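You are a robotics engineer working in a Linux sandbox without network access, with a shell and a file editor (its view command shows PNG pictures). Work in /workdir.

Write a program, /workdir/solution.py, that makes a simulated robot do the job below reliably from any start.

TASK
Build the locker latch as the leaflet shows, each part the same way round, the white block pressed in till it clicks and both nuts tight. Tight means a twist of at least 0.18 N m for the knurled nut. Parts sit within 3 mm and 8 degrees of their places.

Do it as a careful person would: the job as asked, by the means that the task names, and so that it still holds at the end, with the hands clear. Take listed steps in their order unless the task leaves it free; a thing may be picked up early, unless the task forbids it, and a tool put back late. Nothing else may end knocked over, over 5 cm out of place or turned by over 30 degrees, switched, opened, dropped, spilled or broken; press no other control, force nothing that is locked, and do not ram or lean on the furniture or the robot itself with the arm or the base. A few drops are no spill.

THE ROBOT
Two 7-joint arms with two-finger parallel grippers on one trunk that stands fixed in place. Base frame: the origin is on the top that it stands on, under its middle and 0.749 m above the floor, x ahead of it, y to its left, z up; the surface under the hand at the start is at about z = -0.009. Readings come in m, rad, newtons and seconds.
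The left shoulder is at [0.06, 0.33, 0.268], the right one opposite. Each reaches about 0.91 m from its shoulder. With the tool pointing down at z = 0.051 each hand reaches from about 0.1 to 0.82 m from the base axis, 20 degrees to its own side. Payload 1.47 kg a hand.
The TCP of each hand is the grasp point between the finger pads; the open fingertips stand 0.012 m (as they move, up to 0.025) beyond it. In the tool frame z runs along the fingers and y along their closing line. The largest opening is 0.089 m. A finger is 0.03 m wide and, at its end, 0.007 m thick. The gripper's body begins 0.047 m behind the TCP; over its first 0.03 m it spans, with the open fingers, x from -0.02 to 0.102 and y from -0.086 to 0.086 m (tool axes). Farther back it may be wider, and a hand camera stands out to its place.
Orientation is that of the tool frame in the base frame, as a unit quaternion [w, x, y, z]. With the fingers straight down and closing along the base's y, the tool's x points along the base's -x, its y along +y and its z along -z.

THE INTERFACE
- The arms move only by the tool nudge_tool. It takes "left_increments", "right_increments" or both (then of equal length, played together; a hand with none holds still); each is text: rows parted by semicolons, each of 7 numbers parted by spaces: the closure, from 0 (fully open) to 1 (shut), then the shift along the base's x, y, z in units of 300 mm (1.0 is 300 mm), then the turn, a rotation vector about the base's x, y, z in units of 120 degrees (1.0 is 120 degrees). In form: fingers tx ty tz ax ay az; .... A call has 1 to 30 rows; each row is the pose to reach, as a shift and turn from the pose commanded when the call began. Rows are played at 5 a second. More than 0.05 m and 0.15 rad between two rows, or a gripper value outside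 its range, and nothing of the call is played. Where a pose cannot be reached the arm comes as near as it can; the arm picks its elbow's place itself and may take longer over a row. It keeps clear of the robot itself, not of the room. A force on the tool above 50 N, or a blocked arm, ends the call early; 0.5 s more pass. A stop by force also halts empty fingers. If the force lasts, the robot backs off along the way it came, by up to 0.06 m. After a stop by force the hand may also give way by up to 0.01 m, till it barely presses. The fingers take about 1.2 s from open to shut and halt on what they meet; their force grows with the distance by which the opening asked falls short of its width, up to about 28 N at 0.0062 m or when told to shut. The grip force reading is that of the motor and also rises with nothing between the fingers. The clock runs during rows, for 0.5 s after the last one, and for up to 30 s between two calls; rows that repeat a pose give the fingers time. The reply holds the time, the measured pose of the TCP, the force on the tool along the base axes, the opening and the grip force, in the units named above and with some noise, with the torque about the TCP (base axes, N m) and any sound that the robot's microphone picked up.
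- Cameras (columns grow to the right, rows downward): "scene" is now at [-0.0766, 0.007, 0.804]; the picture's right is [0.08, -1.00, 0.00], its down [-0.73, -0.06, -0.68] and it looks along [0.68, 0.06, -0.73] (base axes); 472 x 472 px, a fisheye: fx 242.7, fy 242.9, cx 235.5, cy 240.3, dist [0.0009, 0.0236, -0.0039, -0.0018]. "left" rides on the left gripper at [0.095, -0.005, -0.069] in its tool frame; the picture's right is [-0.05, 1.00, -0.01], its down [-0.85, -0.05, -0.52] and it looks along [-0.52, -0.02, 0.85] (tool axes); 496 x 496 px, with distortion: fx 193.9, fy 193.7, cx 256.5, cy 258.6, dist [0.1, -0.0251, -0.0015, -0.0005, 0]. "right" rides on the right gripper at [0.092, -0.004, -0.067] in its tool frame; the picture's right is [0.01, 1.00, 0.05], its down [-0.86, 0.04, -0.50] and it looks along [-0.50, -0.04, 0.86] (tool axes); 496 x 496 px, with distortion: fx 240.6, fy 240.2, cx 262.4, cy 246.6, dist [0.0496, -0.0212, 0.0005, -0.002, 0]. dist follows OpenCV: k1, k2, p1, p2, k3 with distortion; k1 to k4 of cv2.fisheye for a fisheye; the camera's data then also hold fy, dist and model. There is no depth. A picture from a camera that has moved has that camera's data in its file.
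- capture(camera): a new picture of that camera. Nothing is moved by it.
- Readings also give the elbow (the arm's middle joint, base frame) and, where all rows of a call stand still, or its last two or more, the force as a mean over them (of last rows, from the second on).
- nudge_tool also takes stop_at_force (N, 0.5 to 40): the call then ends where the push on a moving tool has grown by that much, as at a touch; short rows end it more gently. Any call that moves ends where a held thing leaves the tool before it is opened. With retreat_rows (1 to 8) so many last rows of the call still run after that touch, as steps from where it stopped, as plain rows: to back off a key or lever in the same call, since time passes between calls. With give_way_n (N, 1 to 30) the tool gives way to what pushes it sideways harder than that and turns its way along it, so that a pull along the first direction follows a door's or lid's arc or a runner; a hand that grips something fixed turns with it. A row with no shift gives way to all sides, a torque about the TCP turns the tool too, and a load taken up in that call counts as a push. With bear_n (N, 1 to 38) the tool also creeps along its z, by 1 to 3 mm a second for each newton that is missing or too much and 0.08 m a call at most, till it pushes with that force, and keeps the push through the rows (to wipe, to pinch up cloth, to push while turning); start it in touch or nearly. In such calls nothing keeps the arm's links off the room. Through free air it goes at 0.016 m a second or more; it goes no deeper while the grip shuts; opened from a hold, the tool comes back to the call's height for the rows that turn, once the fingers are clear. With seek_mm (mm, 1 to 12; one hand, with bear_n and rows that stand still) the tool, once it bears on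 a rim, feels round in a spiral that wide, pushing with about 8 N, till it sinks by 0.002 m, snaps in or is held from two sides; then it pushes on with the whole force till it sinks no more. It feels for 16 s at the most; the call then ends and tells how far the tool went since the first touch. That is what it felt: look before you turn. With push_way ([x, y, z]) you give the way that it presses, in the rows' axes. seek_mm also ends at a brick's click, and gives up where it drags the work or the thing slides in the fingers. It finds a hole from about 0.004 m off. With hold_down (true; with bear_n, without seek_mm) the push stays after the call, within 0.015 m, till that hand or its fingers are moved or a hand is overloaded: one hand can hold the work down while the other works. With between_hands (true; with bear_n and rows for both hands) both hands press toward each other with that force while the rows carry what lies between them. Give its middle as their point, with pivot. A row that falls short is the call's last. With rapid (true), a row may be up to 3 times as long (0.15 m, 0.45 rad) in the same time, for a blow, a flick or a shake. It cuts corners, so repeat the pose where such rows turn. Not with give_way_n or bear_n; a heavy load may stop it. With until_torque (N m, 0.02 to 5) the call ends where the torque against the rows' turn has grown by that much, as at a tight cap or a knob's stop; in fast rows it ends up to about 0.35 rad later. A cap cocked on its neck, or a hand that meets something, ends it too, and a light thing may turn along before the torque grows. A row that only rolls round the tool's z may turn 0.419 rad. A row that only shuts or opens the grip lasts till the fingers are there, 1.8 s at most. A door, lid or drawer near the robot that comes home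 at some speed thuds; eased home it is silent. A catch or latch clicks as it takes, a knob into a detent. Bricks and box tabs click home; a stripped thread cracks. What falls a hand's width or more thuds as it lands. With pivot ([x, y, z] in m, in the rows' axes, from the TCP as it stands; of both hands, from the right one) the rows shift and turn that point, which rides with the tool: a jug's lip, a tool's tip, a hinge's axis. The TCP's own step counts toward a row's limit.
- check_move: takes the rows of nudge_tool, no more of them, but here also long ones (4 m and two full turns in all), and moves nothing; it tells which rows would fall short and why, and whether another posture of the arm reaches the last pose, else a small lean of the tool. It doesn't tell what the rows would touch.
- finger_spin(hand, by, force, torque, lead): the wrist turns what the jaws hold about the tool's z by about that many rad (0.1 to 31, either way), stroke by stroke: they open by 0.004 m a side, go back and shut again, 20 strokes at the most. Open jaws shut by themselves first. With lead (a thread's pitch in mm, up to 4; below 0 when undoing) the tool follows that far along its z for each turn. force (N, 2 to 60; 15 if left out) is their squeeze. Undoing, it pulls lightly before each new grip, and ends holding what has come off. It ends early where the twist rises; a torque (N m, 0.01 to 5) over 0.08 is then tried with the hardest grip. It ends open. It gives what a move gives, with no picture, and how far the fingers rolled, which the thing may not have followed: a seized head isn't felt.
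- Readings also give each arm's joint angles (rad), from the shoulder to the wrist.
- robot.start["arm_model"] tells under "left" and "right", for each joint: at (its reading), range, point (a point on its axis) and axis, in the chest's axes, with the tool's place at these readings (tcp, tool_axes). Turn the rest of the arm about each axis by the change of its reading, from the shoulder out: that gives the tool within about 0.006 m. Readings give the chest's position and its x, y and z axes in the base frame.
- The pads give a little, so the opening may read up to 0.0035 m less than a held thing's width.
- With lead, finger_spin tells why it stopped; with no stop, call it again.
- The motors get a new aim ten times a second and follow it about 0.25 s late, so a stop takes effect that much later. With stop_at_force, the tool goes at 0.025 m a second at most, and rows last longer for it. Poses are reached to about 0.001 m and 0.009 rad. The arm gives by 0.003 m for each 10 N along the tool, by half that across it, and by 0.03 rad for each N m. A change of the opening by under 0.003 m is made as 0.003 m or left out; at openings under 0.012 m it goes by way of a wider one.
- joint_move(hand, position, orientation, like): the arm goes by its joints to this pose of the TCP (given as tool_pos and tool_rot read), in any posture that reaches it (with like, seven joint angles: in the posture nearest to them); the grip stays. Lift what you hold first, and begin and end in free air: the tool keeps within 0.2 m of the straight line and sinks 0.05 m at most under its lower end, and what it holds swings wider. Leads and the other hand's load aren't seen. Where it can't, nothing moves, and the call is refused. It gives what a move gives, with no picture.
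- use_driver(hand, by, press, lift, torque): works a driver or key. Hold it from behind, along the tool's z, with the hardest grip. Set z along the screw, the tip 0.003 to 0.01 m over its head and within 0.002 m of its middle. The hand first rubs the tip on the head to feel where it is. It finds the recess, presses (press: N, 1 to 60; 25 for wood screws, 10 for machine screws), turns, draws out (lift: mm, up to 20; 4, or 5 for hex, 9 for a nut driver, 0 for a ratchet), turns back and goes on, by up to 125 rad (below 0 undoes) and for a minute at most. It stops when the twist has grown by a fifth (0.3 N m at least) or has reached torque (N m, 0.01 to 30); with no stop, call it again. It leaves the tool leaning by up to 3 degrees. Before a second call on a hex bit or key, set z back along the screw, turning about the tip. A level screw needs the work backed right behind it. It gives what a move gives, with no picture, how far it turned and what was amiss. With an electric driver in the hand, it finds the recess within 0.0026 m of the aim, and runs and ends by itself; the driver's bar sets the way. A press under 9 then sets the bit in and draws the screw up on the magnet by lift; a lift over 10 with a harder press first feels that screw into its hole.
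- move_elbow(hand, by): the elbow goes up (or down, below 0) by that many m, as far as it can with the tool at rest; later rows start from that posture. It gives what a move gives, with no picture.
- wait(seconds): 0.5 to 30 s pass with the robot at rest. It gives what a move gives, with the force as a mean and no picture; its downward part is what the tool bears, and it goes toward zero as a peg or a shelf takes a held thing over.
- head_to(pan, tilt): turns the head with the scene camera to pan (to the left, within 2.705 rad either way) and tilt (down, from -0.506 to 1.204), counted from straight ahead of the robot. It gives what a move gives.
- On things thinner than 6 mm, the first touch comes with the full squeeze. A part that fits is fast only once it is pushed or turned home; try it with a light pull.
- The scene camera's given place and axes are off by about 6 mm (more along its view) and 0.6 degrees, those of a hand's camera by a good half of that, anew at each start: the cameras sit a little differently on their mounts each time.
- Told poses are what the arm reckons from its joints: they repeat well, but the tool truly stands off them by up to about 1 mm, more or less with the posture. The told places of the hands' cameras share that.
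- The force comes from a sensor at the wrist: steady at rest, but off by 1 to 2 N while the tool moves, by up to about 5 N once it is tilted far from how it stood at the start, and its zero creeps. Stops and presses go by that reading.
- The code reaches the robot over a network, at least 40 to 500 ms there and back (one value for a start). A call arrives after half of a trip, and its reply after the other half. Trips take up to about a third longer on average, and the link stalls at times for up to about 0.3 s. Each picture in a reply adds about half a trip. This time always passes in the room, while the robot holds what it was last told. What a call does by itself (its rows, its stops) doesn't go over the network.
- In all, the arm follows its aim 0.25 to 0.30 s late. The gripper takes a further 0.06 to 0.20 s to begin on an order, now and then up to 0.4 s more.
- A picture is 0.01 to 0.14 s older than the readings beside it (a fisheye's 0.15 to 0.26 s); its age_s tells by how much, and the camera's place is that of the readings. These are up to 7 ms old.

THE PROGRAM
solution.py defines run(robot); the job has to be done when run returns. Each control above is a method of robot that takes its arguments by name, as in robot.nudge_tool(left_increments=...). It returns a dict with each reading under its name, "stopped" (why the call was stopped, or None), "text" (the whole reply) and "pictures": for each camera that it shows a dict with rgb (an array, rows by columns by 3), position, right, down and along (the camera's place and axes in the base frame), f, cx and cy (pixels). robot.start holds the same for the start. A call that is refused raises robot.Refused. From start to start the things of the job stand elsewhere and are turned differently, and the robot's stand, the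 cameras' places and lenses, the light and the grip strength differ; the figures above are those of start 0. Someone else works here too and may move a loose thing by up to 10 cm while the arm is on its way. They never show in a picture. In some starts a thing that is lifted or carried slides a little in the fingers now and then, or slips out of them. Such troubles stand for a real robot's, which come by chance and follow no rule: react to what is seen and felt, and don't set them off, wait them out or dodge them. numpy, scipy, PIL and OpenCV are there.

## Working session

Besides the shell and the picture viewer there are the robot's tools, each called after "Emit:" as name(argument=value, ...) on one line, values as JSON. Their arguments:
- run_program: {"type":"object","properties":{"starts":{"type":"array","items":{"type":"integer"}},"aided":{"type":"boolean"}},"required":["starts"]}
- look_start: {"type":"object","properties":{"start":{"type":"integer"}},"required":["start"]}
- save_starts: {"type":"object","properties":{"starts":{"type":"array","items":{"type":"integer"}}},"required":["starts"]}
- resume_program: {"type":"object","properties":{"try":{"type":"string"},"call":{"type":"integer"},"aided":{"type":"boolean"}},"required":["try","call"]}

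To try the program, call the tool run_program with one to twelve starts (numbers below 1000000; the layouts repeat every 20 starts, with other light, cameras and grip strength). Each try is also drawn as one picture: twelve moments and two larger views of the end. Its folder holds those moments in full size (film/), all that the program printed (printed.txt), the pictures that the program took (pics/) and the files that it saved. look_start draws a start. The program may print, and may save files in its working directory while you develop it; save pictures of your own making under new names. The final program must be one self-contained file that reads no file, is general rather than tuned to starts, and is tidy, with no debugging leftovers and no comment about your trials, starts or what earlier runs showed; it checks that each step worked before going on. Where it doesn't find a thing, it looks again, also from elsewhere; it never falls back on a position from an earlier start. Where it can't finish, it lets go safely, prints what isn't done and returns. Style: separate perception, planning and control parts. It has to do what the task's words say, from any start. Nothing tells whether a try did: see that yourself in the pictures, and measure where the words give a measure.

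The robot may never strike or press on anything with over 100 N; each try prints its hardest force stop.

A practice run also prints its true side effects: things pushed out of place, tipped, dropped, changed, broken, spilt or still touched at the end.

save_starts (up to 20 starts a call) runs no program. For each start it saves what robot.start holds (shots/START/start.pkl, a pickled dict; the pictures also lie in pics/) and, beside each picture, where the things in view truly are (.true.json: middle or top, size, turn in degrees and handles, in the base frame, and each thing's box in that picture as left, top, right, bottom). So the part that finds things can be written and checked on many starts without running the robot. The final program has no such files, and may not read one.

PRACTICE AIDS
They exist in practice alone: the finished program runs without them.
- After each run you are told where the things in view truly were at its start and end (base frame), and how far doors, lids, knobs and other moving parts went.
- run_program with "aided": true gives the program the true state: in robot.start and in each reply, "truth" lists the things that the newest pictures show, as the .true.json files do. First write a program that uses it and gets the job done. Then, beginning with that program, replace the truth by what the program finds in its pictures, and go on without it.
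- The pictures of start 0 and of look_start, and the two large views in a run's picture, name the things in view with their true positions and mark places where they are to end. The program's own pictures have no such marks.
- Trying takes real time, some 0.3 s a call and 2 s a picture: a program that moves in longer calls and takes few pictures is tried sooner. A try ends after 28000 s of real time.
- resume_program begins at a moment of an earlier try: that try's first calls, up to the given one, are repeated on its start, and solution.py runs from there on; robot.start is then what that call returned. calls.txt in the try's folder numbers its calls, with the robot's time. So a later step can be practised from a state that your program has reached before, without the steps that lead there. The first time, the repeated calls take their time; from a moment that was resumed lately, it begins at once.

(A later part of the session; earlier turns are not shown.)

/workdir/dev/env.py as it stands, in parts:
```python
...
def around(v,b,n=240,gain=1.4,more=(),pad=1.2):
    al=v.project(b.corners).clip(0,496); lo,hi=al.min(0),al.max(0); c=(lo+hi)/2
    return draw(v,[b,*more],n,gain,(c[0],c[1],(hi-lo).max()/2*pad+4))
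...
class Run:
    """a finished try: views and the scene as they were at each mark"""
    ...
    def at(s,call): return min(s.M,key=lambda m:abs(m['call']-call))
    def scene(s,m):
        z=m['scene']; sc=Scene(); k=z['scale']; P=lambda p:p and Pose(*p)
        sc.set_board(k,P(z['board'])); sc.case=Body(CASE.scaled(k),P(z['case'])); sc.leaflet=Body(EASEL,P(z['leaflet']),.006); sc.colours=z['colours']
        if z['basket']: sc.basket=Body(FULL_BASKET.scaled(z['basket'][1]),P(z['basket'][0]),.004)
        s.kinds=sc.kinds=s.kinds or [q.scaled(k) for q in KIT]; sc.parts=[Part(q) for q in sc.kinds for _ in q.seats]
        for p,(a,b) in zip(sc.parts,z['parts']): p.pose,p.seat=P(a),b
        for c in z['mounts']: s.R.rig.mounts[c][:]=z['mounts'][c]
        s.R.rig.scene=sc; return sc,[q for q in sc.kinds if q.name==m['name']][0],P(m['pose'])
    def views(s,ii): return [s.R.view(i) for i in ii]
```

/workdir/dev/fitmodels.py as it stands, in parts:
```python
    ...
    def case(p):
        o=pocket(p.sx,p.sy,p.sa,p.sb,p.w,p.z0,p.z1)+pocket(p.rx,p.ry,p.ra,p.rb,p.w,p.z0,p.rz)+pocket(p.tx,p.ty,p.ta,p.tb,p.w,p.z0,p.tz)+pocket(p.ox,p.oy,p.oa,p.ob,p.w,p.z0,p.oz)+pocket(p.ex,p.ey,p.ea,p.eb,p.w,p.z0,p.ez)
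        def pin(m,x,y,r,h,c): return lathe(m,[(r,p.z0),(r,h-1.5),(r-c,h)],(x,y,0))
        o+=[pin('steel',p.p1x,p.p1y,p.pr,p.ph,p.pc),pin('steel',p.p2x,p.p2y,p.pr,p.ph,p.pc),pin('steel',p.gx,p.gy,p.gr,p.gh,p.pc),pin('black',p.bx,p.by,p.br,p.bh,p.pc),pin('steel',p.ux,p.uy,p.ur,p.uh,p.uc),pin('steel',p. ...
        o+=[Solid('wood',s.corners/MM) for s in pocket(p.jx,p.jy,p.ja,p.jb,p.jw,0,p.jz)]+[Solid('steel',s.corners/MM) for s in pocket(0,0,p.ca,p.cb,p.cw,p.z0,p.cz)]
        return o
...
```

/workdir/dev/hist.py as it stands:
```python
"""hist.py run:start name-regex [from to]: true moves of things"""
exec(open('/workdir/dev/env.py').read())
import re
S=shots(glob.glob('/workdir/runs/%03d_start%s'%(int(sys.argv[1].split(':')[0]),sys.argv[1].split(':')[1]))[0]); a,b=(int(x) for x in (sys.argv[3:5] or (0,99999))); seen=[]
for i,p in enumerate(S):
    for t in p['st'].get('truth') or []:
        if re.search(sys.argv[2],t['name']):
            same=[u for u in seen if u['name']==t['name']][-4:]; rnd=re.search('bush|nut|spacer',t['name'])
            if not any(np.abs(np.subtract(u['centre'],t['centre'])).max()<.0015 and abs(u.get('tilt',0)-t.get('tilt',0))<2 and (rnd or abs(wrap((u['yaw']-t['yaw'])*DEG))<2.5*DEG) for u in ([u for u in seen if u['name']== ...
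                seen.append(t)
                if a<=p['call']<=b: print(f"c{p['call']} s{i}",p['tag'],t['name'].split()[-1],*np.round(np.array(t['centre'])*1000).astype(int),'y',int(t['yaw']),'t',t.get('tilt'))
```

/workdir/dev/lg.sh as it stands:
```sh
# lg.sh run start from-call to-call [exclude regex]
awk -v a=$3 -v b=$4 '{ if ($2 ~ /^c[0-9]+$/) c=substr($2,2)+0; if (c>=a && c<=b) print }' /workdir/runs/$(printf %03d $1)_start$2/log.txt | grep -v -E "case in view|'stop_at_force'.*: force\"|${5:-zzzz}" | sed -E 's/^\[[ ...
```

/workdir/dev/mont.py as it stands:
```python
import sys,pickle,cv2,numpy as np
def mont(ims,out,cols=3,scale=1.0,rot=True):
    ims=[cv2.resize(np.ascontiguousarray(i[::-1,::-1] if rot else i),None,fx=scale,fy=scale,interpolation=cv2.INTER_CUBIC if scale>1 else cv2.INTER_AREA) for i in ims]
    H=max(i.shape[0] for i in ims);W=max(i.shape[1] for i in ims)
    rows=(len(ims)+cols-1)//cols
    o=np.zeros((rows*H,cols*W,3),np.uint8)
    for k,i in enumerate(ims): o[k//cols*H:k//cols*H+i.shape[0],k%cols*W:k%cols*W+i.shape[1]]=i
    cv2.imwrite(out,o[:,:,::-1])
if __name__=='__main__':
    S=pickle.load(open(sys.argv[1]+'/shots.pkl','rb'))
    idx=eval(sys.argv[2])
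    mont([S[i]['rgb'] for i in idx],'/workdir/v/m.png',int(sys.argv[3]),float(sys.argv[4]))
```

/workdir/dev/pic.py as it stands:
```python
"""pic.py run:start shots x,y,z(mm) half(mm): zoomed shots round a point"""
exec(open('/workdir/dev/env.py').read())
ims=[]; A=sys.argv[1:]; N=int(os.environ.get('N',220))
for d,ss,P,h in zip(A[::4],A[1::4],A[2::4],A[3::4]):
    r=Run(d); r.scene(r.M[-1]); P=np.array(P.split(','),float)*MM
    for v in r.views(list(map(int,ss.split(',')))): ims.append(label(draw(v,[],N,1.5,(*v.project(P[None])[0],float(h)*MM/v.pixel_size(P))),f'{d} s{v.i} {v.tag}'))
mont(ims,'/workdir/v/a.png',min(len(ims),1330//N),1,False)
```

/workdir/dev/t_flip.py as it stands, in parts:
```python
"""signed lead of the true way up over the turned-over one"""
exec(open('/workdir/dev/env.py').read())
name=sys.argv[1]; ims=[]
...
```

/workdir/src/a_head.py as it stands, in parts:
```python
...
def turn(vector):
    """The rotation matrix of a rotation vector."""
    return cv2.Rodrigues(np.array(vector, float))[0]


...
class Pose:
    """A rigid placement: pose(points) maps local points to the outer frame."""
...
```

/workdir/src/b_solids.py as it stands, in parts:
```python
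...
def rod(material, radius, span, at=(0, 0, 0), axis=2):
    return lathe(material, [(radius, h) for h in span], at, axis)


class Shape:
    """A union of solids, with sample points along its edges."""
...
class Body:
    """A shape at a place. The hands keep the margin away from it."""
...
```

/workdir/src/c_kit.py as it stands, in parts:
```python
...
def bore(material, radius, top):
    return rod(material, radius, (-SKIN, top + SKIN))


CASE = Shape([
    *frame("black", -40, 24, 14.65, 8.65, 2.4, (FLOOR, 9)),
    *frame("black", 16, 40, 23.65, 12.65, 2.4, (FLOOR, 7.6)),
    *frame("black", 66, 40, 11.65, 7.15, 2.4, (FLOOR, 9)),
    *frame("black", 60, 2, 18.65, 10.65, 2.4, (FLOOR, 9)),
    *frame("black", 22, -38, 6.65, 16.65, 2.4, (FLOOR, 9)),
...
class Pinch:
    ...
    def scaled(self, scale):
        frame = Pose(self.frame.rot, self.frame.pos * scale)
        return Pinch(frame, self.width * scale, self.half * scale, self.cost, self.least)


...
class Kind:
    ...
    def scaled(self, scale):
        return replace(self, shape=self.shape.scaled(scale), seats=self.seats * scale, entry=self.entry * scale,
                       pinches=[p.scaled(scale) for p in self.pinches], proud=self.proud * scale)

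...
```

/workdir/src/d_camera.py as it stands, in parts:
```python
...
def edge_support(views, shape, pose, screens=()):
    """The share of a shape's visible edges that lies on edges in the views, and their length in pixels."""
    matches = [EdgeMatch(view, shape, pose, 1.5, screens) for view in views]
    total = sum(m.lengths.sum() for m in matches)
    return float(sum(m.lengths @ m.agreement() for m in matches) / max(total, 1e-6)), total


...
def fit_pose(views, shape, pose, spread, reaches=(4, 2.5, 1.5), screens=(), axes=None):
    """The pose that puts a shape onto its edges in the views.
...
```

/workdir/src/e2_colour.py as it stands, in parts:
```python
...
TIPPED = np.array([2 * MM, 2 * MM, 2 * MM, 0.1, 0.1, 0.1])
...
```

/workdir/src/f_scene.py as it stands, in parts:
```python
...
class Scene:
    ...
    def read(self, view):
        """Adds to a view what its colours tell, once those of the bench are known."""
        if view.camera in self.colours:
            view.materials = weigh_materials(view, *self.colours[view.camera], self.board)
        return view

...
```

```bash
cd /workdir; cat src/c_kit.py
```

```text
# =============================================================================
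# The kit, in millimetres at its nominal size; its true size is measured later
# =============================================================================

USUAL_SCALE = 0.96
FLOOR = 4
SKIN = 0.05
ROUND = 24
PIVOTS = ((-2, 0), (-36, -28))
STUDS = ((-76, 46), (76, -46))


def frame(material, x, y, half_x, half_y, wall, z):
    """Four walls round a rectangle."""
    wide, deep = half_x + wall, half_y + wall
    return [solid for s in (1, -1) for solid in (
        box(material, (x - wide, x + wide), (y + s * half_y, y + s * deep), z),
        box(material, (x + s * half_x, x + s * wide), (y - deep, y + deep), z))]


def pin(material, place, radius, top):
    return lathe(material, [(radius, FLOOR), (radius, top - 1.5), (radius - 0.9, top)], (*place, 0))


def block(material, half_x, half_y, top):
    """A box with a lead-in round its foot."""
    return tiers(material, (half_x - 1.2, half_y - 1.2, 0), (half_x, half_y, 2), (half_x, half_y, top))


def bore(material, radius, top):
    return rod(material, radius, (-SKIN, top + SKIN))


CASE = Shape([
    *frame("black", -40, 24, 14.65, 8.65, 2.4, (FLOOR, 9)),
    *frame("black", 16, 40, 23.65, 12.65, 2.4, (FLOOR, 7.6)),
    *frame("black", 66, 40, 11.65, 7.15, 2.4, (FLOOR, 9)),
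    *frame("black", 60, 2, 18.65, 10.65, 2.4, (FLOOR, 9)),
    *frame("black", 22, -38, 6.65, 16.65, 2.4, (FLOOR, 9)),
    *frame("steel", 0, 0, 87.3, 57.3, 2.6, (FLOOR, 10)),
    *[pin("steel", place, 2.95, 26.5) for place in PIVOTS],
    *[pin("steel", place, 2.8, 41.3) for place in STUDS],
    pin("steel", (24, 0), 2.75, 17.6), pin("black", (-59, -28), 3.5, 17.6)], 2 * MM)
JIG = frame("wood", 0, 0, 91.2, 61.2, 7.4, (0, 8.3))
CASE_IN_JIG = Shape(CASE.solids + JIG, 2 * MM)
USUAL_CASE = CASE_IN_JIG.scaled(USUAL_SCALE)
BOARD = Shape([box("plain", 390, (-115, 185), (-12, 0))], 6 * MM)
FITTINGS = Shape([*JIG, box("steel", 88, 58, (0, FLOOR - 0.8)),
                  *[box("wood", (x - 4, x + 4), (30, 130), (0, 8)) for x in (185, 285)],
                  *[rod("wood", 2.5, (0, 8), (x, -63, 0)) for x in (204, 256)]], 2 * MM)
SHEET = Shape([tiers("plain", (210, (0, 3), 5), (210, (149, 152), 263))], 6 * MM)
EASEL = Shape([tiers("plain", (210, (-3, 193), 0), (210, (149, 160), 266))], 6 * MM)
BASKET = Shape([box("any", 87, 146, (65, 65 + SKIN)), tiers("plain", (77, 136, 0), (87, 146, 65))], 6 * MM)
FULL_BASKET = Shape([tiers("plain", (77, 136, 0), (88, 147, 66), (50, 100, 115))], 6 * MM)
TABLE = Shape([box("plain", 1500, 1500, (-50, 0))], 1.0)
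WALL = Shape([box("plain", 1500, (190, 900), (0, 1500))], 1.0)


@dataclass(eq=False)
class Pinch:
    """Two opposite faces that the pads may close on.

    In its frame they lie at plus and minus half the width along y, and `half`
    gives their extent along x and z. The pads have to cover a `least` share of them.
    """
    frame: Pose
    width: float
    half: np.ndarray
    cost: float
    least: float

    def scaled(self, scale):
        frame = Pose(self.frame.rot, self.frame.pos * scale)
        return Pinch(frame, self.width * scale, self.half * scale, self.cost, self.least)


def pinch(axis, x, y, z, cost=0.0, yaw=0.0, least=0.15):
    """A pinch on the two faces of a box that lie across this axis."""
    ranges = spans(x, y, z) * MM
    order = np.roll([0, 1, 2], 1 - "xyz".index(axis))
    half = np.ptp(ranges, axis=1)[order] / 2
    frame = Pose(turn_z(yaw * DEG)) @ Pose(np.eye(3)[:, order], ranges.mean(axis=1))
    return Pinch(frame, 2 * half[1], half[::2], cost, least)


@dataclass(eq=False)
class Kind:
    """A kind of part. When it is built in, its axes are those of the case.

    seats: where its origin goes, in the case's frame.
    entry: how far above its seat it first meets its pocket or pin.
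    turns: how many turns about z leave it the same.
    rests: which of its directions may point up when it lies loose.
    fastening: "snap", "press" or "thread" if it stands `proud` of its seat till it is pressed or turned home.
    """
    name: str
    shape: Shape
    seats: np.ndarray
    entry: float
    turns: int
    rests: np.ndarray
    pinches: list
    fastening: str
    proud: float

    def scaled(self, scale):
        return replace(self, shape=self.shape.scaled(scale), seats=self.seats * scale, entry=self.entry * scale,
                       pinches=[p.scaled(scale) for p in self.pinches], proud=self.proud * scale)

    @property
    def is_cover(self):
        return "glass" in self.shape.materials

    @property
    def on_pin(self):
        return self.entry > 8 * MM

    @property
    def lies_inside(self):
        return not self.is_cover and self.fastening != "thread"

    @property
    def drop(self):
        """How far above its seat the fingers let go of it at the latest."""
        return self.proud / 2 if self.fastening == "press" else 0.0

    @cached_property
    def symmetries(self):
        """The rotations that leave it the same; a plain tube may also be turned over."""
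        tube = self.turns == ROUND and len(self.shape.solids) == 2
        pivot = Pose(pos=self.shape.middle * UP)
        return [pivot @ Pose(turn_z(2 * np.pi * k / self.turns) @ turn([over * np.pi, 0, 0])) @ pivot.inv()
                for over in range(1 + tube) for k in range(self.turns)]

    def twins(self, pose):
        """The poses that look the same as this one."""
        return [pose @ symmetry for symmetry in self.symmetries]

    def nearest_twin(self, pose, like):
        return max(self.twins(pose), key=lambda twin: (twin.rot * like.rot).sum())

    def turn_between(self, pose, other):
        return norm(self.nearest_twin(pose, other).step_to(other)[3:])

    def unrolled(self, pose):
        """The same pose, but a round part is rolled so that its y axis is level."""
        up = pose.rot[2]
        tipped = self.turns == ROUND and abs(up[2]) < 0.999
        return pose @ Pose(turn_z(bearing(up))) if tipped else pose

    def resting(self, up, yaw, place):
        """Its pose with this direction up, its middle over the place and its foot on it."""
        rot = turn_z(yaw) @ turn_onto(up, UP)
        offset = rot @ self.shape.middle
        offset[2] = (self.shape.corners @ rot[2]).min()
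        return Pose(rot, place - offset)


def kind(name, solids, seats, entry, turns, rests, pinches, fastening=None, proud=0):
    return Kind(name, Shape(solids), np.array(seats) * MM, entry * MM, turns,
                unit([UP, *rests]), pinches, fastening, proud * MM)


X, Y, Z = np.eye(3)
KIT = [
    kind("door sensor",
         [block("black", 14, 8, 16), box("red", (-8.8, -2.1), (-10.9, -7), (8.3, 13.5)),
          prism("white", [(-8.1, 1), (-2.8, 1), (-5.4, -7.7)], (10, 16 + SKIN))],
         [(-40, 24, FLOOR)], 5, 1, [-Z, -Y, X, -X, (0, 1, 0.3)],
         [pinch("x", 14, 8, (2, 16)), pinch("z", 13, 7, (0, 16)),
          pinch("y", (0, 14), 8, (2, 16), 1.0)]),
    kind("relay circuit",
         [box("blue", (-11.9, 8), 7.9, (2.7, 18.8)), box("green", 23, 12, (0, 2.7)),
          box("white", (14, 21), 7, (2.7, 9.3))],
         [(16, 40, FLOOR)], 5, 1, [-Z, (0, 1, -0.25), (0, -1, -0.25)],
         [pinch("y", (-11, 7), 7.9, (4, 18.5)), pinch("x", (-11.9, 8), 7, (4, 18.5), 0.2),
          pinch("x", 23, 12, (0, 2.7), 1.5)]),
    kind("terminal block",
         [block("white", 11, 6.5, 19),
          *[box("slot", (x - 1.64, x + 1.64), 2.6, (15, 19 + SKIN)) for x in (-6.9, -2.3, 2.3, 6.9)]],
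         [(66, 40, FLOOR)], 5, 2, [Y, X, -Z],
         [pinch("y", 11, 6.5, (2, 19)), pinch("x", 11, 6.5, (2, 19), 0.2), pinch("z", 10, 5.5, (0, 19), 0.5)],
         "snap", 1.8),
    kind("door ejector",
         [block("orange", 6, 16, 15.9),
          lathe("chrome", [(3.4, -16), (3.4, -24.1), (1.8, -26.1)], (0, 0, 10.4), 1)],
         [(22, -38, FLOOR)], 5, 1, [X, -X, -Z, -Y],
         [pinch("x", 6, 16, (2, 15.9)), pinch("z", 5, 15, (0, 15.9)),
          pinch("y", 1, (-26.1, 16), (9.4, 11.4), 1.0, least=0.4)]),
    kind("solenoid",
         [tiers("yellow", (15, 9.6, 7.3), (15, 9.6, 18.2), (13.5, 8.1, 19.7)),
          block("steel", 18, 9.9, 7.3), box("steel", (15.1, 18), 9.9, (2, 20)),
          box("steel", (-18, -15.1), 9.9, (2, 20)), rod("chrome", 3.15, (-27, -18), (0, 0, 11.1), 0)],
         [(60, 2, FLOOR)], 5, 1, [Y, -Y, -Z, -X],
         [pinch("y", 18, 9.9, (2, 19)), pinch("z", 18, 9, (0, 20))]),
    kind("brass bush",
         [rod("brass", 9, (0, 3)), lathe("brass", [(6, 3), (6, 17.4), (5, 19)]), bore("hole", 3.26, 19)],
         [(*place, FLOOR) for place in PIVOTS], 22.6, ROUND, [(1, 0, -0.21), -Z],
         [pinch("y", 1, 6, (4, 17.4)), pinch("y", 1, 9, (0, 3), 2.0)]),
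    kind("latch pawl",
         [rod("blue", 11.5, (0, 12)), bore("plain", 6.36, 12),
          box("blue", (6, 31.9), (4.1, 8.9), (0, 12)), box("blue", (6, 31.9), (-8.9, -4.1), (0, 12)),
          prism("blue", [(-9.3, -5), (-13.8, -20.3), (-7, -21.2), (-1.8, -10)], (0, 12))],
         [(*PIVOTS[0], FLOOR + 3)], 16, 1, [-Z, (-0.08, -1, 0)],
         [pinch("y", (9, 31.9), 8.9, (0, 12)), pinch("z", (-11, 25), 8.9, (0, 12)),
          pinch("x", (-11.5, 32.7), (-8, -3), (0, 12), 2.0, yaw=-6.2)], "press", 16),
    kind("latch claw",
         [rod("red", 13.5, (0, 12)), bore("plain", 6.36, 12),
          prism("red", [(-32.7, 5.05), (-27.9, 11.9), (-3, 11.9), (-9, 5.05)], (0, 12)),
          prism("red", [(-28.75, -5.05), (-23.9, -11.9), (-3, -11.9), (-9, -5.05)], (0, 12)),
          prism("red", [(10, 7.75), (21.9, 2.9), (21.9, -2.9), (10, -7.75)], (0, 12))],
         [(*PIVOTS[1], FLOOR + 3)], 16, 1, [-Z, (0.06, -1, 0), (0.07, 1, 0)],
         [pinch("y", (-23.9, -8), 11.9, (0, 12)), pinch("y", 1, 13.5, (0, 12), 1.5),
          pinch("z", (-24, 13), 11.9, (0, 12)), pinch("x", (-32.7, 21.9), (0, 5), (0, 12), 2.0)], "press", 16),
    kind("spacer",
         [rod("black", 7, (0, 23)), bore("hole", 4.2, 23)],
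         [(*place, FLOOR) for place in STUDS], 37.6, ROUND, [X],
         [pinch("y", 1, 7, (0, 23))]),
    kind("latch cover",
         [box("glass", 90, 60, (0, 4.2)), box("black", 22, 7, (4.2, 22)),
          *[rod(material, radius, (3, 4.2 + k * SKIN), (*place, 0)) for place in STUDS
            for material, radius, k in (("slot", 8, 1), ("plain", 4.9, 2))]],
         [(0, 0, FLOOR + 23)], 14.6, 2, [],
         [pinch("y", 22, 7, (5, 22)), pinch("x", 22, 7, (5, 22), 1.0)]),
    kind("knurled nut",
         [rod("steel", 12.9, (0, 15)), bore("hole", 3.2, 15)],
         [(*place, FLOOR + 27.2) for place in STUDS], 10.4, ROUND, [X],
         [pinch("y", 1, 12.9, (0, 15))], "thread", 6.8),
]

WIDEST = 0.089


def finger_reach(opening):
    """How far the fingertips stand beyond the TCP; the fingers swing on links."""
    return -0.0303 + np.sqrt(0.055 ** 2 - (opening / 2 - 0.0092) ** 2)


@lru_cache(maxsize=None)
def gripper_shape(opening_mm):
    half, tip = opening_mm / 2, finger_reach(opening_mm * MM) / MM
    knuckle = 64 + 0.27 * opening_mm
    camera = tiers("plain", ((84, 110), 20, -62), ((50, 116), 22, -95), ((30, 70), 22, -150))
    wrist = box("plain", 48, 48, (-320, -175))
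    solids = [camera, wrist, box("plain", (-55, -20), 22, (-125, -77)),
              tiers("plain", (21, 46, -46), (27, 54, -60), (38, 54, -110), (40, 45, -175))]
    for s in (1, -1):
        thin, thick = (s * half, s * (half + 7)), (s * half, s * (half + 13))
        solids += [
            tiers("plain", (13.3, thin, tip), (15, thin, tip - 1.7), (15, thick, tip - 14)),
            box("plain", 15, thick, (tip - 48, tip - 14)),
            tiers("plain", (17, (s * half, s * (half + 17)), tip - 38),
                  (17, (s * half * 0.6, s * (half + 34)), tip - 52),
                  (17, (s * 12, s * knuckle), -62), (12, (s * 12, s * knuckle), -85))]
    return Shape(solids, 2.5 * MM)


def gripper(tool, opening):
    return Body(gripper_shape(int(np.ceil(min(opening, WIDEST) / MM))), tool)


OPEN_FINGERS = Shape([box("black", x, np.multiply(y, side), z) for side in (1, -1) for x, y, z in (
    ((-14.45, 13.5), (44.35, 46.6), (-24, 10.55)), ((-10, 15), (46.4, 52.05), (-10, 10.7)),
    ((-10, 15), (46.4, 53.3), (-24, -4.4)))], MM)
BALL = unit([corner for corner in itertools.product((-1, 0, 1), repeat=3) if any(corner)])
MAST = Shape([rod("plain", 51, (-15, 55)),
              tiers("plain", ((-45, 42), 34, 55), ((-90, 61), 27, 80), ((-90, 61), 27, 108)),
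              tiers("plain", ((-45, 6), 20, 108), ((-90, -30), 20, 700))], 8 * MM)
ARM_FOOT = Shape([rod("plain", 66, (-15, 330))], 8 * MM)
SHOULDER = Shape([lathe("plain", [(80, 90), (120, 150), (120, 420)])], 8 * MM)
ROBOT_STAND = [Body(MAST, Pose(), 8 * MM),
               *[Body(ARM_FOOT, Pose(pos=(0.06, side * 0.33, 0)), 10 * MM) for side in (1, -1)]]
```

```bash
cd /workdir; export OMP_NUM_THREADS=1 OPENBLAS_NUM_THREADS=1; W=150 bash dev/lg.sh 27 435 810 950 'swing|joint_move' | head -40; python3 dev/hist.py 27:435 nut 780 2000; N=220 python3 dev/pic.py 27:425 197,198,199,200,201,202 442,102,19 30 27:425 230,231,232,233,234,235 442,102,19 30
```

```text
c812 s156 inspect knurled nut [287.37 -246.74 13.34] 1.018 0.6688
c812 s156 transfer knurled nut seat left 0.2538 36.71 25.71 [-0. 0. 25.98] [0. -0. -1.] [-0. 0. -1.]
c817 s157 hover 0.833 [0.15 0.2 -0. -0. -0. -2.27]
c819 s157 at grip [0.06 -0.06 -0.05 -1.9 -0.52 3.24] [0.1 0.2 0. ]
c820 s157 closed 25.7 25.71 [0. 0.3 0.2]
c821 s158 load [0.04 0.37 0.03 0.3 7.05 0.5 ] 0.5383 155 25.7
c824 s158 > nudge_tool {} {'stopped': 'stopped in row 8 (left hand): the held thing left the tool; the commanded pose is now the measured one', 'stopp
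c824 s158 SETBACK knurled nut it slipped out of the fingers
c833 s160 case [0.34 0.93 0.24 0.4 -2.32 -0.59] 0.6897
c833 s160 case [0.87 0.96 0.08 2.13 0.51 -2.04] 0.7393
c839 s162 case [0.52 1.2 0.16 0.31 -1.26 -0.63] 0.7304
c839 s162 case [-0.14 0.51 0.52 -0.83 -0.83 -0.12] 0.7331
c839 s162 check knurled nut -0.05738 0 0.2939 [1.02 0.91 6.04 -37.86 -19.17 -16.06]
c848 s165 case [0.26 0.82 0.13 0.14 0.56 -1.22] 0.7503
c848 s165 case [0.48 0.86 0.33 1.83 0.24 0. ] 0.7671
c848 s165 case [0.71 0.77 0.39 0.7 -1.36 -1.79] 0.7269
c848 s165 check knurled nut -0.02793 0 0.28 [-0.25 0.92 7.42 92.44 89.25 -2.59]
c926 s189 knurled nut [172.09 255.84 18.43] 0.5964 0.5964
c926 s189 knurled nut [132.97 255.76 6.47] 0.7293 0.7293
c942 s192 inspect knurled nut [130.28 264.11 10.04] 0.3901 0
c789 s150 above nut 337 68 67 y 67 t 0
c800 s151 close nut 337 69 44 y -96 t 0
c830 s158 close nut 283 -147 19 y 78 t 90
```

View /workdir/v/a.png

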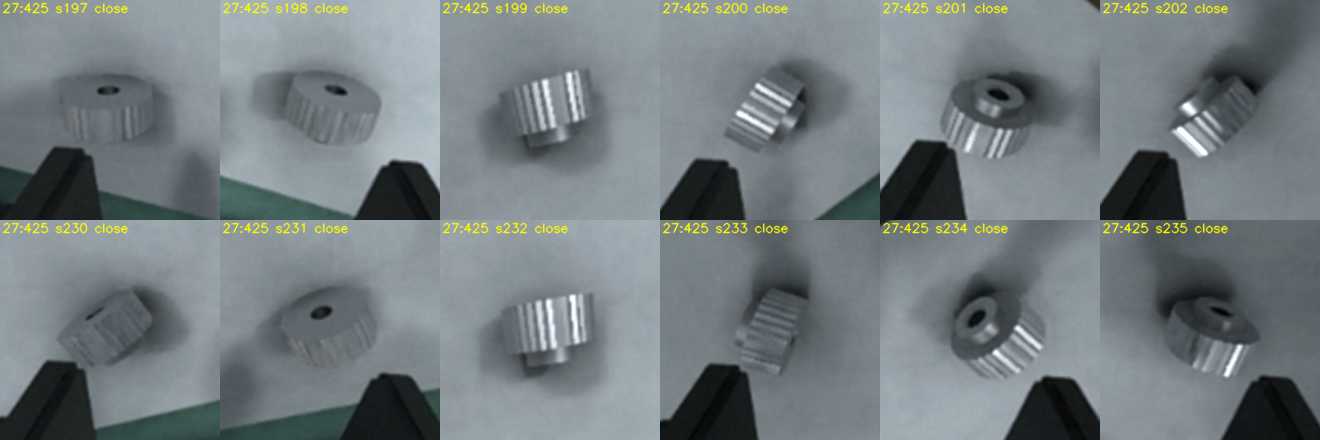

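```bash
cd /workdir; export OMP_NUM_THREADS=1 OPENBLAS_NUM_THREADS=1; N=220 python3 dev/pic.py 27:425 189,190,191,192,193,194 112,-200,5 30 27:425 181,182,183,184 231,-176,14 30 27:425 187,188 368,175,43 30; cat dev/fitparts.py | head -60; cat src/b_solids.py
```

```text
from fitmodels import *
for k,v in pickle.load(open('/workdir/dev/mo24.pkl','rb')).items(): MO[k][:]=v
e=0.05
M={}
M['latch claw']=(lambda p:[rod('red',p.r,(0,p.h)),rod('bore',p.b,(-e,p.h+e)),prism('red',[(p.a1,p.y0),(p.a2,p.y1),(-3,p.y1),(-9,p.y0)],(0,p.h)),prism('red',[(p.a3,-p.y0),(p.a4,-p.y1),(-3,-p.y1),(-9,-p.y0)],(0,p.h)),prism('red',[(10,p.n0),(p.n,p.n1),(p.n,-p.n1),(10,-p.n0)],(0,p.h))],dict(r=13.5,h=12,b=6.35,a1=-32.4,a2=-27.8,a3=-28.4,a4=-23.6,y0=5,y1=11.7,n0=7.4,n=22,n1=2.8))
M['latch pawl']=(lambda p:[rod('blue',p.r,(0,p.h)),rod('bore',p.b,(-e,p.h+e)),box('blue',(6,p.a),(p.y0,p.y1),(0,p.h)),box('blue',(6,p.a),(-p.y0,-p.y1),(0,p.h)),prism('blue',[(p.n0,-5),(p.n1,p.m1),(p.n2,p.m2),(p.n3,-10)],(0,p.h))],dict(r=11.5,h=12,b=6.35,a=31.7,y0=4.2,y1=8.8,n0=-9.7,n1=-13.6,m1=-20.1,n2=-6.8,m2=-21.5,n3=-0.9))
M['solenoid']=(lambda p:[box('steel',p.a,p.b,(0,p.h0)),box('steel',(p.a1,p.a),p.b,(0,p.h)),box('steel',(-p.a1,-p.a),p.b,(0,p.h)),Solid('yellow',[(sx*(p.ca-i),sy*(p.cb-i),z) for sx in(1,-1) for sy in(1,-1) for i,z in((0,p.h0),(0,p.ch-1.5),(1.5,p.ch))]),rod('steel',p.r,(p.l,-p.a),(0,0,p.z),0)],dict(a=18,b=9.8,h0=6.8,a1=15.2,h=19.4,ca=14.6,cb=9.7,ch=20,r=2.9,l=-27,z=12.5))
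M['door sensor']=(lambda p:[box('black',p.a,p.b,(0,p.h)),box('red',(p.x0,p.x1),(p.y,-7),(p.z0,p.z1)),prism('white',[(p.t0,p.ty),(p.t1,p.ty),(p.t2,p.tt)],(10,p.h+e))],dict(a=14,b=8,h=16,x0=-9.2,x1=-2.3,y=-11,z0=8,z1=13.5,t0=-7.9,t1=-2.9,t2=-5.4,ty=1,tt=-7.3))
M['relay circuit']=(lambda p:[box('green',p.a,p.b,(0,p.h)),box('blue',(p.x0,p.x1),p.y,(p.h,p.z)),box('white',(p.x2,p.x3),p.y2,(p.h,p.z2))],dict(a=23,b=12,h=2.2,x0=-12,x1=8,y=8,z=19,x2=14.5,x3=21.3,y2=7,z2=8.5))
M['terminal block']=(lambda p:[Solid('white',[(sx*(p.a-i),sy*(p.b-i),z) for sx in(1,-1) for sy in(1,-1) for i,z in((p.c,0),(0,2),(0,p.h))])]+[box('black',(k*p.s-p.w,k*p.s+p.w),p.v,(15,p.h+e)) for k in(-1.5,-.5,.5,1.5)],dict(a=11,b=6.5,h=19,c=1.2,s=4.6,w=1.6,v=3))
M['brass bush']=(lambda p:[rod('brass',p.r,(0,p.h0)),lathe('brass',[(p.r1,p.h0),(p.r1,p.h-1.6),(p.r2,p.h)]),rod('bore',p.b,(-e,p.h+e))],dict(r=9,h0=2.6,r1=5.85,h=19,r2=4.8,b=3.4))
M['spacer']=(lambda p:[rod('black',p.r,(0,p.h)),rod('bore',p.b,(-e,p.h+e))],dict(r=7,h=23,b=4))
M['knurled nut']=(lambda p:[rod('steel',p.r,(0,p.h)),rod('bore',p.b,(-e,p.h+e))],dict(r=12.8,h=15,b=3.2))
M['door ejector']=(lambda p:[box('orange',p.a,p.b,(0,p.h)),lathe('steel',[(p.r,-p.b),(p.r,p.l+2),(p.r-1.6,p.l)],(0,0,p.z),1)],dict(a=6,b=16,h=16,r=3.4,l=-26,z=10))
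M['latch cover']=(lambda p:[box('glass',p.a,p.b,(0,p.h)),box('black',p.c,p.d,(p.h,p.z))]+[x for s in(1,-1) for x in(rod('black',p.r,(p.h-1,p.h+e),(s*p.x,-s*p.y,0)),rod('bore',p.r1,(p.h-1,p.h+2*e),(s*p.x,-s*p.y,0)))],dict(a=90,b=60,h=3,c=22,d=7,z=22,r=8,r1=5,x=76,y=46))
TR['latch cover']=([0.443,-0.243,0.0215],86,0)
ims=[]
for n,(b,P) in M.items():
    print(n); V=[mk(p) for p in S if p['tag']==n]; c,y,_=TR[n]
    R=turn_z(y*DEG)@(turn([np.pi/2,0,0]) if 'term' in n else np.eye(3)); sh=Shape(b(type('o',(),P)))
    pose=Pose(R,np.array(c)-R@sh.middle*.96)
    if 'term' not in n: pose.pos[2]={'knurled nut':-.0082,'door ejector':-.0082,'latch cover':.011}.get(n,.0033)
    shape,pose,scale,J,P=fitmodel(b,P,V,pose,.96,[.002,.002,.0001 if 'term' not in n else .001,0,0,.03],reaches=(4,3,2,1.5,1.5),jit=0.15,ps=.6)
    ims.append(overlay(V[1],shape,pose.shifted(J[1]),scale,300))
mont(ims,'/workdir/v/m.png',4,1,False)


# =============================================================================
# Shapes
# =============================================================================

class Solid:
    """A convex piece of one material, given by its corners in millimetres."""

    def __init__(self, material, corners):
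        self.material = material
        self.corners = np.array(corners, float) * MM
        self.hull = ConvexHull(self.corners)
        equations = self.hull.equations
        first = (equations[:, :3] @ equations[:, :3].T > 1 - 1e-9).argmax(axis=1)
        self.planes = equations[np.unique(first)]
        self.face_of = first

    def edges(self):
        """Yields each edge as its two ends and the normals on its two sides."""
        hull = self.hull
        for i, neighbours in enumerate(hull.neighbors):
            for k, j in enumerate(neighbours):
                if j > i and self.face_of[i] != self.face_of[j]:
                    a, b = self.corners[np.delete(hull.simplices[i], k)]
                    yield a, b, hull.equations[i, :3], hull.equations[j, :3]

    def depth(self, points):
        """How far points lie inside; below zero outside."""
        return -(points @ self.planes[:, :3].T + self.planes[:, 3]).max(axis=1)


def spans(*ranges):
    """Ranges as pairs; a single number stands for plus and minus it."""
    return np.array([(-r, r) if np.isscalar(r) else r for r in ranges], float)


def box(material, x, y, z):
    return Solid(material, list(itertools.product(*spans(x, y, z))))


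def tiers(material, *layers):
    """The hull of rectangles given as (x range, y range, z)."""
    return Solid(material, [(a, b, z) for x, y, z in layers
                            for a, b in itertools.product(*spans(x, y))])


def prism(material, outline, z):
    return Solid(material, [(x, y, h) for x, y in outline for h in z])


def lathe(material, profile, at=(0, 0, 0), axis=2, sides=20):
    """A turned piece from (radius, place along the axis) pairs."""
    angles = np.arange(sides) * 2 * np.pi / sides
    swell = 3 / (1 + 2 * np.cos(np.pi / sides))
    corners = [(r * swell * np.cos(a), r * swell * np.sin(a), h)
               for r, h in profile for a in angles]
    return Solid(material, np.roll(corners, axis - 2, axis=1) + at)


def rod(material, radius, span, at=(0, 0, 0), axis=2):
    return lathe(material, [(radius, h) for h in span], at, axis)


class Shape:
    """A union of solids, with sample points along its edges."""

    def __init__(self, solids, spacing=1.2 * MM):
        self.solids, self.spacing = solids, spacing
        self.materials = np.array([s.material for s in solids])
        self.corners = np.vstack([s.corners for s in solids])
        self.planes = np.vstack([s.planes for s in solids]).astype(np.float32)
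        self.first_plane = np.cumsum([0] + [len(s.planes) for s in solids[:-1]])
        low, high = self.corners.min(axis=0), self.corners.max(axis=0)
        self.middle, self.size = (low + high) / 2, high - low
        self.radius = np.linalg.norm(self.corners - self.middle, axis=1).max()
        samples = np.vstack([self._edge_samples(i) for i in range(len(solids))])
        self.points, self.tangents, self.side_a, self.side_b = np.split(samples[:, :12], 4, axis=1)
        self.lengths, self.owner = samples[:, 12], samples[:, 13].astype(int)
        self.sharp = (self.side_a * self.side_b).sum(axis=1) < np.cos(25 * DEG)
        touching = np.array([s.depth(self.points) > -0.15 * MM for s in solids])
        unlike = self.materials[:, None] != self.materials[self.owner]
        self.border = (touching & unlike).any(axis=0)

    def _edge_samples(self, index):
        solid, rows = self.solids[index], []
        for a, b, side_a, side_b in solid.edges():
            count = max(1, round(norm(b - a) / self.spacing))
            shared = np.r_[unit(b - a), side_a, side_b, norm(b - a) / count, index]
            places = a + np.outer((np.arange(count) + 0.5) / count, b - a)
            rows.append(np.c_[places, np.tile(shared, (count, 1))])
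        rows = np.vstack(rows)
        for other in self.solids:
            if other is not solid:
                slack = -0.01 * MM if other.material == solid.material else 0.01 * MM
                rows = rows[other.depth(rows[:, :3]) < slack]
        return rows

    def scaled(self, scale):
        return Shape([Solid(s.material, s.corners * scale / MM) for s in self.solids], self.spacing)

    def cast(self, origins, rays, shrink=0.0):
        """For each ray, how far along it the shape begins (or inf) and with which solid."""
        normals = self.planes[:, :3].T
        rate = rays.astype(np.float32) @ normals
        rate[rate == 0] = 1e-12
        reach = -(origins @ normals + self.planes[:, 3] + shrink).astype(np.float32) / rate
        entering = rate < 0
        enter = np.maximum.reduceat(np.where(entering, reach, -np.inf), self.first_plane, axis=1)
        leave = np.minimum.reduceat(np.where(entering, np.inf, reach), self.first_plane, axis=1)
        enter[(enter > leave) | (leave < 0)] = np.inf
        return enter.min(axis=1), enter.argmin(axis=1)

    def visible_edges(self, eye):
        """The edge samples that show from this point, and which of them are mere creases."""
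        rays = self.points - eye
        front_a = (rays * self.side_a).sum(axis=1) < 0
        front_b = (rays * self.side_b).sum(axis=1) < 0
        shown = np.flatnonzero((front_a != front_b) | (front_a & self.sharp))
        shown = shown[self.cast(eye, rays[shown], 0.02 * MM)[0] > 1]
        return shown, (front_a & front_b & ~self.border)[shown]

    def distances(self, points, limit):
        """How far points lie outside, at least; no more than the limit."""
        result = np.full(len(points), float(limit))
        near = (np.abs(points - self.middle) < self.size / 2 + limit).all(axis=1)
        if near.any():
            beyond = self.planes[:, :3] @ points[near].T.astype(np.float32) + self.planes[:, 3:]
            nearest = np.maximum.reduceat(beyond, self.first_plane).min(axis=0)
            result[near] = np.minimum(nearest, limit)
        return result


@dataclass(eq=False)
class Body:
    """A shape at a place. The hands keep the margin away from it."""
    shape: Shape
    pose: Pose
    margin: float = 0.0

    @property
    def middle(self):
        return self.pose(self.shape.middle)

    @property
    def corners(self):
        return self.pose(self.shape.corners)

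    def hulls(self):
        """For each solid, points that span it."""
        return [self.pose(np.vstack([solid.corners, self.shape.points[self.shape.owner == i]]))
                for i, solid in enumerate(self.shape.solids)]

    def distances(self, points, limit):
        return self.shape.distances(self.pose.local(points), limit + self.margin) - self.margin

    def gap(self, other, limit):
        """The room between two bodies beyond their margins; no more than the limit."""
        reach = limit + self.margin + other.margin
        for a, b in ((self, other), (other, self)):
            outside = np.abs(a.pose.local(b.middle) - a.shape.middle) - a.shape.size / 2
            if norm(np.maximum(outside, 0)) > b.shape.radius + reach:
                return limit
        return min(a.shape.distances((a.pose.inv() @ b.pose)(b.shape.points), reach).min()
                   for a, b in ((self, other), (other, self))) - reach + limit

    def hides(self, eye, points):
        """Which points it covers when seen from the eye."""
        start = self.pose.local(eye)
        rays = self.pose.local(points) - start
        aside = np.linalg.norm(np.cross(unit(rays), self.shape.middle - start), axis=1)
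        hidden = aside < self.shape.radius + MM
        if hidden.any():
            hidden[hidden] = self.shape.cast(start, rays[hidden], -0.7 * MM)[0] < 1
        return hidden
```

View /workdir/v/a.png

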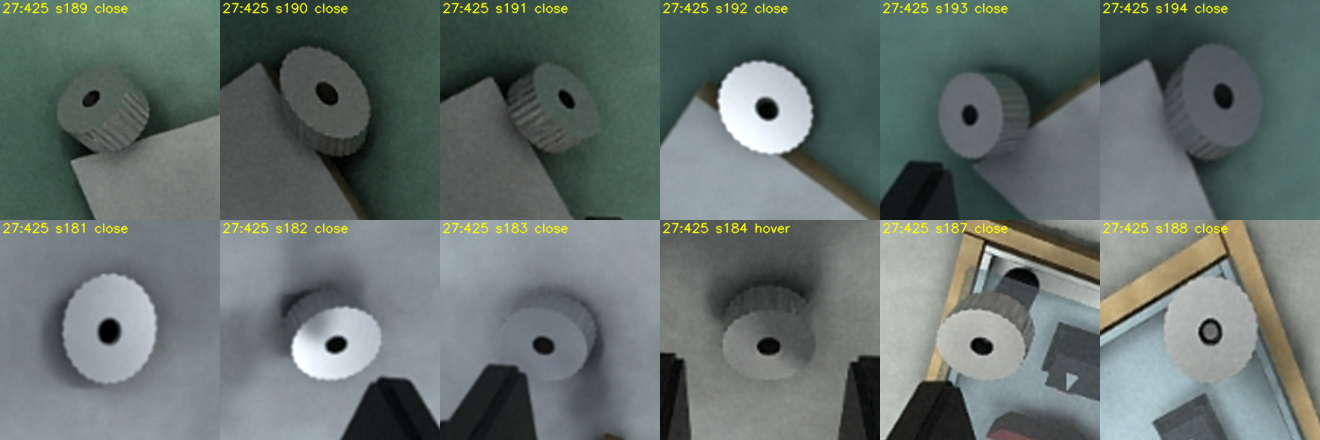

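```bash
cd /workdir; export OMP_NUM_THREADS=1 OPENBLAS_NUM_THREADS=1; cat src/d_camera.py | sed -n 95,226p; cat > dev/t_nut.py <<'E'
exec(open('/workdir/dev/env.py').read())
r=Run('27:425'); sc,k,pose=r.scene(r.at(1116)); s=sc.case.shape.size[0]/CASE.size[0]
V=r.views([197,198,199,200,201,202,230,231,232,233,234,235]); print(s,pose.pos*1000,pose.rot)
def mk(R=12.9,h=4,rh=6,H=15,b=3.2): return Shape([rod("steel",R,(h,H)),rod("steel",rh,(0,h)),bore("hole",b,H)]).scaled(s)
sh=mk()
c=[fit_pose(V,sh,p,TIPPED,(6,4,3,2,1.5)) for p in (pose,pose@Pose(pos=sh.middle)@Pose(turn([np.pi,0,0]))@Pose(pos=-sh.middle))]
for p in c: print(edge_support(V,sh,p),p(sh.middle)*1000)
pose=max(c,key=lambda p:edge_support(V,sh,p)[0])
P=dict(R=12.9,h=4,rh=6,H=15,b=3.2)
for it in range(2):
  for key in P:
    res=[]
    for d in (-1,-.5,-.25,0,.25,.5,1):
        Q=dict(P); Q[key]+=d; sh=mk(**Q); p=fit_pose(V,sh,pose,TIPPED,(2,1.5)); e=edge_support(V,sh,p); res.append((e[0],Q[key],p))
    print(key,[(x[1],round(x[0],3)) for x in res]); _,P[key],pose=max(res,key=lambda x:x[0])
sh=mk(**P)
mont([around(v,Body(sh,pose),220) for v in V],'/workdir/v/a.png',6,1,False)
E
python3 dev/t_nut.py
```

```text
        return sample(self.colours, pixels)[self.sees(pixels)]

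    def outside(self, hulls):
        """A mask of the pixels that none of these convex hulls covers."""
        mask = np.ones(self.rgb.shape[:2], np.uint8)
        for points in hulls:
            points = points[self.pose.local(points)[:, 2] > 5 * MM]
            if len(points) > 2:
                pixels = np.clip(self.project(points), -3000, 3000)
                cv2.fillConvexPoly(mask, cv2.convexHull(np.rint(pixels).astype(np.int32)), 0)
        return cv2.erode(mask, np.ones((3, 3), np.uint8))

    @cached_property
    def clear(self):
        return np.pad(self.outside(self.robot_hulls)[3:-3, 3:-3], 3)

    def recalibrated(self):
        """Drops what was worked out with an earlier mount."""
        self.__dict__.pop("clear", None)
        self.grains.clear()

    def blended(self, others):
        """A view in which only the dark fingers stand out, as they are in the same place in all the others."""
        view, rgb = copy.copy(self), np.quantile([other.rgb for other in (self, *others)], 0.75, axis=0)
        view.rgb, view.robot_hulls, view.grains = np.uint8(np.maximum(rgb, 0.4 * np.median(rgb)) + 0.5), [], {}
        view.recalibrated()
        return view

    def pixel_size(self, point):
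        """The width that one pixel covers at this point."""
        ray = point - self.pose.pos
        side = unit(np.cross(ray, self.pose.rot[:, 1])) * MM
        return MM / max(norm(self.project(point + side) - self.project(point)), 1e-6)


# =============================================================================
# Perception: fitting shapes to the edges in pictures
# =============================================================================

class EdgeMatch:
    """The visible edge samples of a placed shape, paired with edges in one view."""

    def __init__(self, view, shape, pose, reach, screens=()):
        eye = view.pose.pos
        index, crease = shape.visible_edges(pose.local(eye))
        world = pose(shape.points[index])
        pixels = view.project(world)
        along = view.project(world + shape.tangents[index] @ pose.rot.T * 0.1 * MM) - pixels
        normals = unit(along)[:, ::-1] * [1, -1]
        shown = view.sees(pixels + normals) & view.sees(pixels - normals)
        beside = cdist(pixels[crease], pixels[~crease]) < reach + 3
        beside &= np.abs(normals[crease] @ normals[~crease].T) > 0.85
        shown[crease] &= ~beside.any(axis=1)
        for screen in screens:
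            shown &= ~screen.hides(eye, world)
        self.view, self.index = view, index[shown]
        self.points, self.normals = shape.points[self.index], normals[shown]
        self.lengths = (shape.lengths[index] * np.linalg.norm(along, axis=1) / (0.1 * MM))[shown]
        self.offsets, self.strength = self._search(pixels[shown], unit(along[shown]), reach)
        self.targets = pixels[shown] + self.normals * self.offsets[:, None]
        self.weights = self.strength * np.minimum(self.lengths, 3) / 3

    def _search(self, pixels, along, reach):
        """The best edge across each sample: its offset and a strength from 0 to 1."""
        steps = np.arange(-np.ceil(reach) - 1.5, np.ceil(reach) + 1.6, 0.5)
        lines = pixels[:, None] + steps[:, None] * self.normals[:, None]
        rgb = sum(sample(self.view.rgb, lines + along[:, None] * k) for k in (-1.3, 0, 1.3)) / 3
        change = rgb[:, 3:-1] + rgb[:, 4:] - rgb[:, 1:-3] - rgb[:, :-4]
        mean = rgb.mean(axis=1, keepdims=True) + 25
        shade = (change * unit(mean)).sum(axis=2) ** 2
        slope = np.sqrt(shade + 3 * np.maximum((change ** 2).sum(axis=2) - shade, 0))
        slope /= np.linalg.norm(mean, axis=2)
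        left, middle, right, steps = slope[:, :-2], slope[:, 1:-1], slope[:, 2:], steps[3:-3]
        peaks = middle * (middle >= left) * (middle > right)
        best = (peaks * np.exp(-0.5 * (steps / (0.7 * reach)) ** 2)).argmax(axis=1)
        pick = np.arange(len(best)), best
        bend = np.minimum(left[pick] + right[pick] - 2 * middle[pick], -1e-6)
        fine = np.clip(0.25 * (left[pick] - right[pick]) / bend, -0.3, 0.3)
        contrast = np.maximum(peaks[pick] - 0.04, 0) ** 2
        return steps[best] + fine, contrast / (contrast + 0.06 ** 2)

    def misses(self, pose, scale=1.0):
        """How many pixels each sample lies off its edge with the shape at this pose."""
        pixels = self.view.project(pose(self.points * scale))
        return ((pixels - self.targets) * self.normals).sum(axis=1)

    def agreement(self):
        """For each sample, from 0 to 1, how surely an edge lies on it."""
        return self.strength * np.exp(-0.5 * (self.offsets / 0.8) ** 2)


def edge_support(views, shape, pose, screens=()):
    """The share of a shape's visible edges that lies on edges in the views, and their length in pixels."""
    matches = [EdgeMatch(view, shape, pose, 1.5, screens) for view in views]
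    total = sum(m.lengths.sum() for m in matches)
    return float(sum(m.lengths @ m.agreement() for m in matches) / max(total, 1e-6)), total


def robust_solve(misses, weights, start, spread, tolerance):
    """Gauss-Newton on weighted misses with outliers, each unknown held near zero by its spread."""
    free = np.flatnonzero(spread > 0)
    base = misses(start)
    probes = 1e-5 * np.eye(len(start))[free]
    slopes = np.stack([misses(start + p) - base for p in probes], axis=1) / 1e-5 * spread[free]
    step = np.zeros(len(free))
    for _ in range(5):
        trust = weights / (1 + ((base + slopes @ step) / tolerance) ** 2) ** 2
        system = slopes.T @ (slopes * trust[:, None]) + np.eye(len(free))
        step = -np.linalg.solve(system, slopes.T @ (trust * base) + start[free] / spread[free])
    result = start.copy()
    result[free] += step * spread[free]
    return result


def fit_pose(views, shape, pose, spread, reaches=(4, 2.5, 1.5), screens=(), axes=None):
    """The pose that puts a shape onto its edges in the views.

    `spread` says how far it may shift along and turn about the `axes`.
    """
    axes = np.eye(3) if axes is None else axes
    pivot = Pose(axes, pose(shape.middle))
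    rest = pivot.inv() @ pose
    step, spread = np.zeros(6), np.asarray(spread, float)

    def placed(step):
        return pivot @ Pose().stepped(step) @ rest

    for reach in reaches:
        matches = [EdgeMatch(v, shape, placed(step), reach, screens) for v in views]
        step = robust_solve(lambda s: np.concatenate([m.misses(placed(s)) for m in matches]),
                            np.concatenate([m.weights for m in matches]), step, spread, 0.6 * reach)
    return placed(step)
0.9465751127079864 [449.44 101.92  18.74] [[ 0.   -0.01 -1.  ]
 [ 0.    1.   -0.01]
 [ 1.    0.    0.  ]]
(0.5811631405368504, np.float64(2384.8911782917526)) [442.25 101.71  19.22]
(0.3115771130291479, np.float64(2400.2527274737777)) [441.72 101.78  19.52]
R [(11.9, 0.452), (12.4, 0.523), (12.65, 0.568), (12.9, 0.581), (13.15, 0.565), (13.4, 0.527), (13.9, 0.476)]
h [(3, 0.475), (3.5, 0.549), (3.75, 0.572), (4, 0.582), (4.25, 0.578), (4.5, 0.565), (5, 0.509)]
rh [(5, 0.568), (5.5, 0.574), (5.75, 0.578), (6, 0.581), (6.25, 0.585), (6.5, 0.59), (7, 0.607)]
H [(14, 0.496), (14.5, 0.576), (14.75, 0.599), (15, 0.608), (15.25, 0.599), (15.5, 0.574), (16, 0.509)]
b [(2.2, 0.598), (2.7, 0.606), (2.95, 0.608), (3.2, 0.608), (3.45, 0.606), (3.7, 0.603), (4.2, 0.592)]
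R [(11.9, 0.487), (12.4, 0.562), (12.65, 0.598), (12.9, 0.609), (13.15, 0.587), (13.4, 0.542), (13.9, 0.473)]
h [(3, 0.51), (3.5, 0.58), (3.75, 0.601), (4, 0.609), (4.25, 0.604), (4.5, 0.585), (5, 0.522)]
rh [(6, 0.584), (6.5, 0.592), (6.75, 0.6), (7, 0.609), (7.25, 0.615), (7.5, 0.617), (8, 0.603)]
H [(14, 0.514), (14.5, 0.591), (14.75, 0.613), (15, 0.617), (15.25, 0.604), (15.5, 0.576), (16, 0.503)]
b [(2.2, 0.611), (2.7, 0.616), (2.95, 0.618), (3.2, 0.617), (3.45, 0.613), (3.7, 0.608), (4.2, 0.596)]
```

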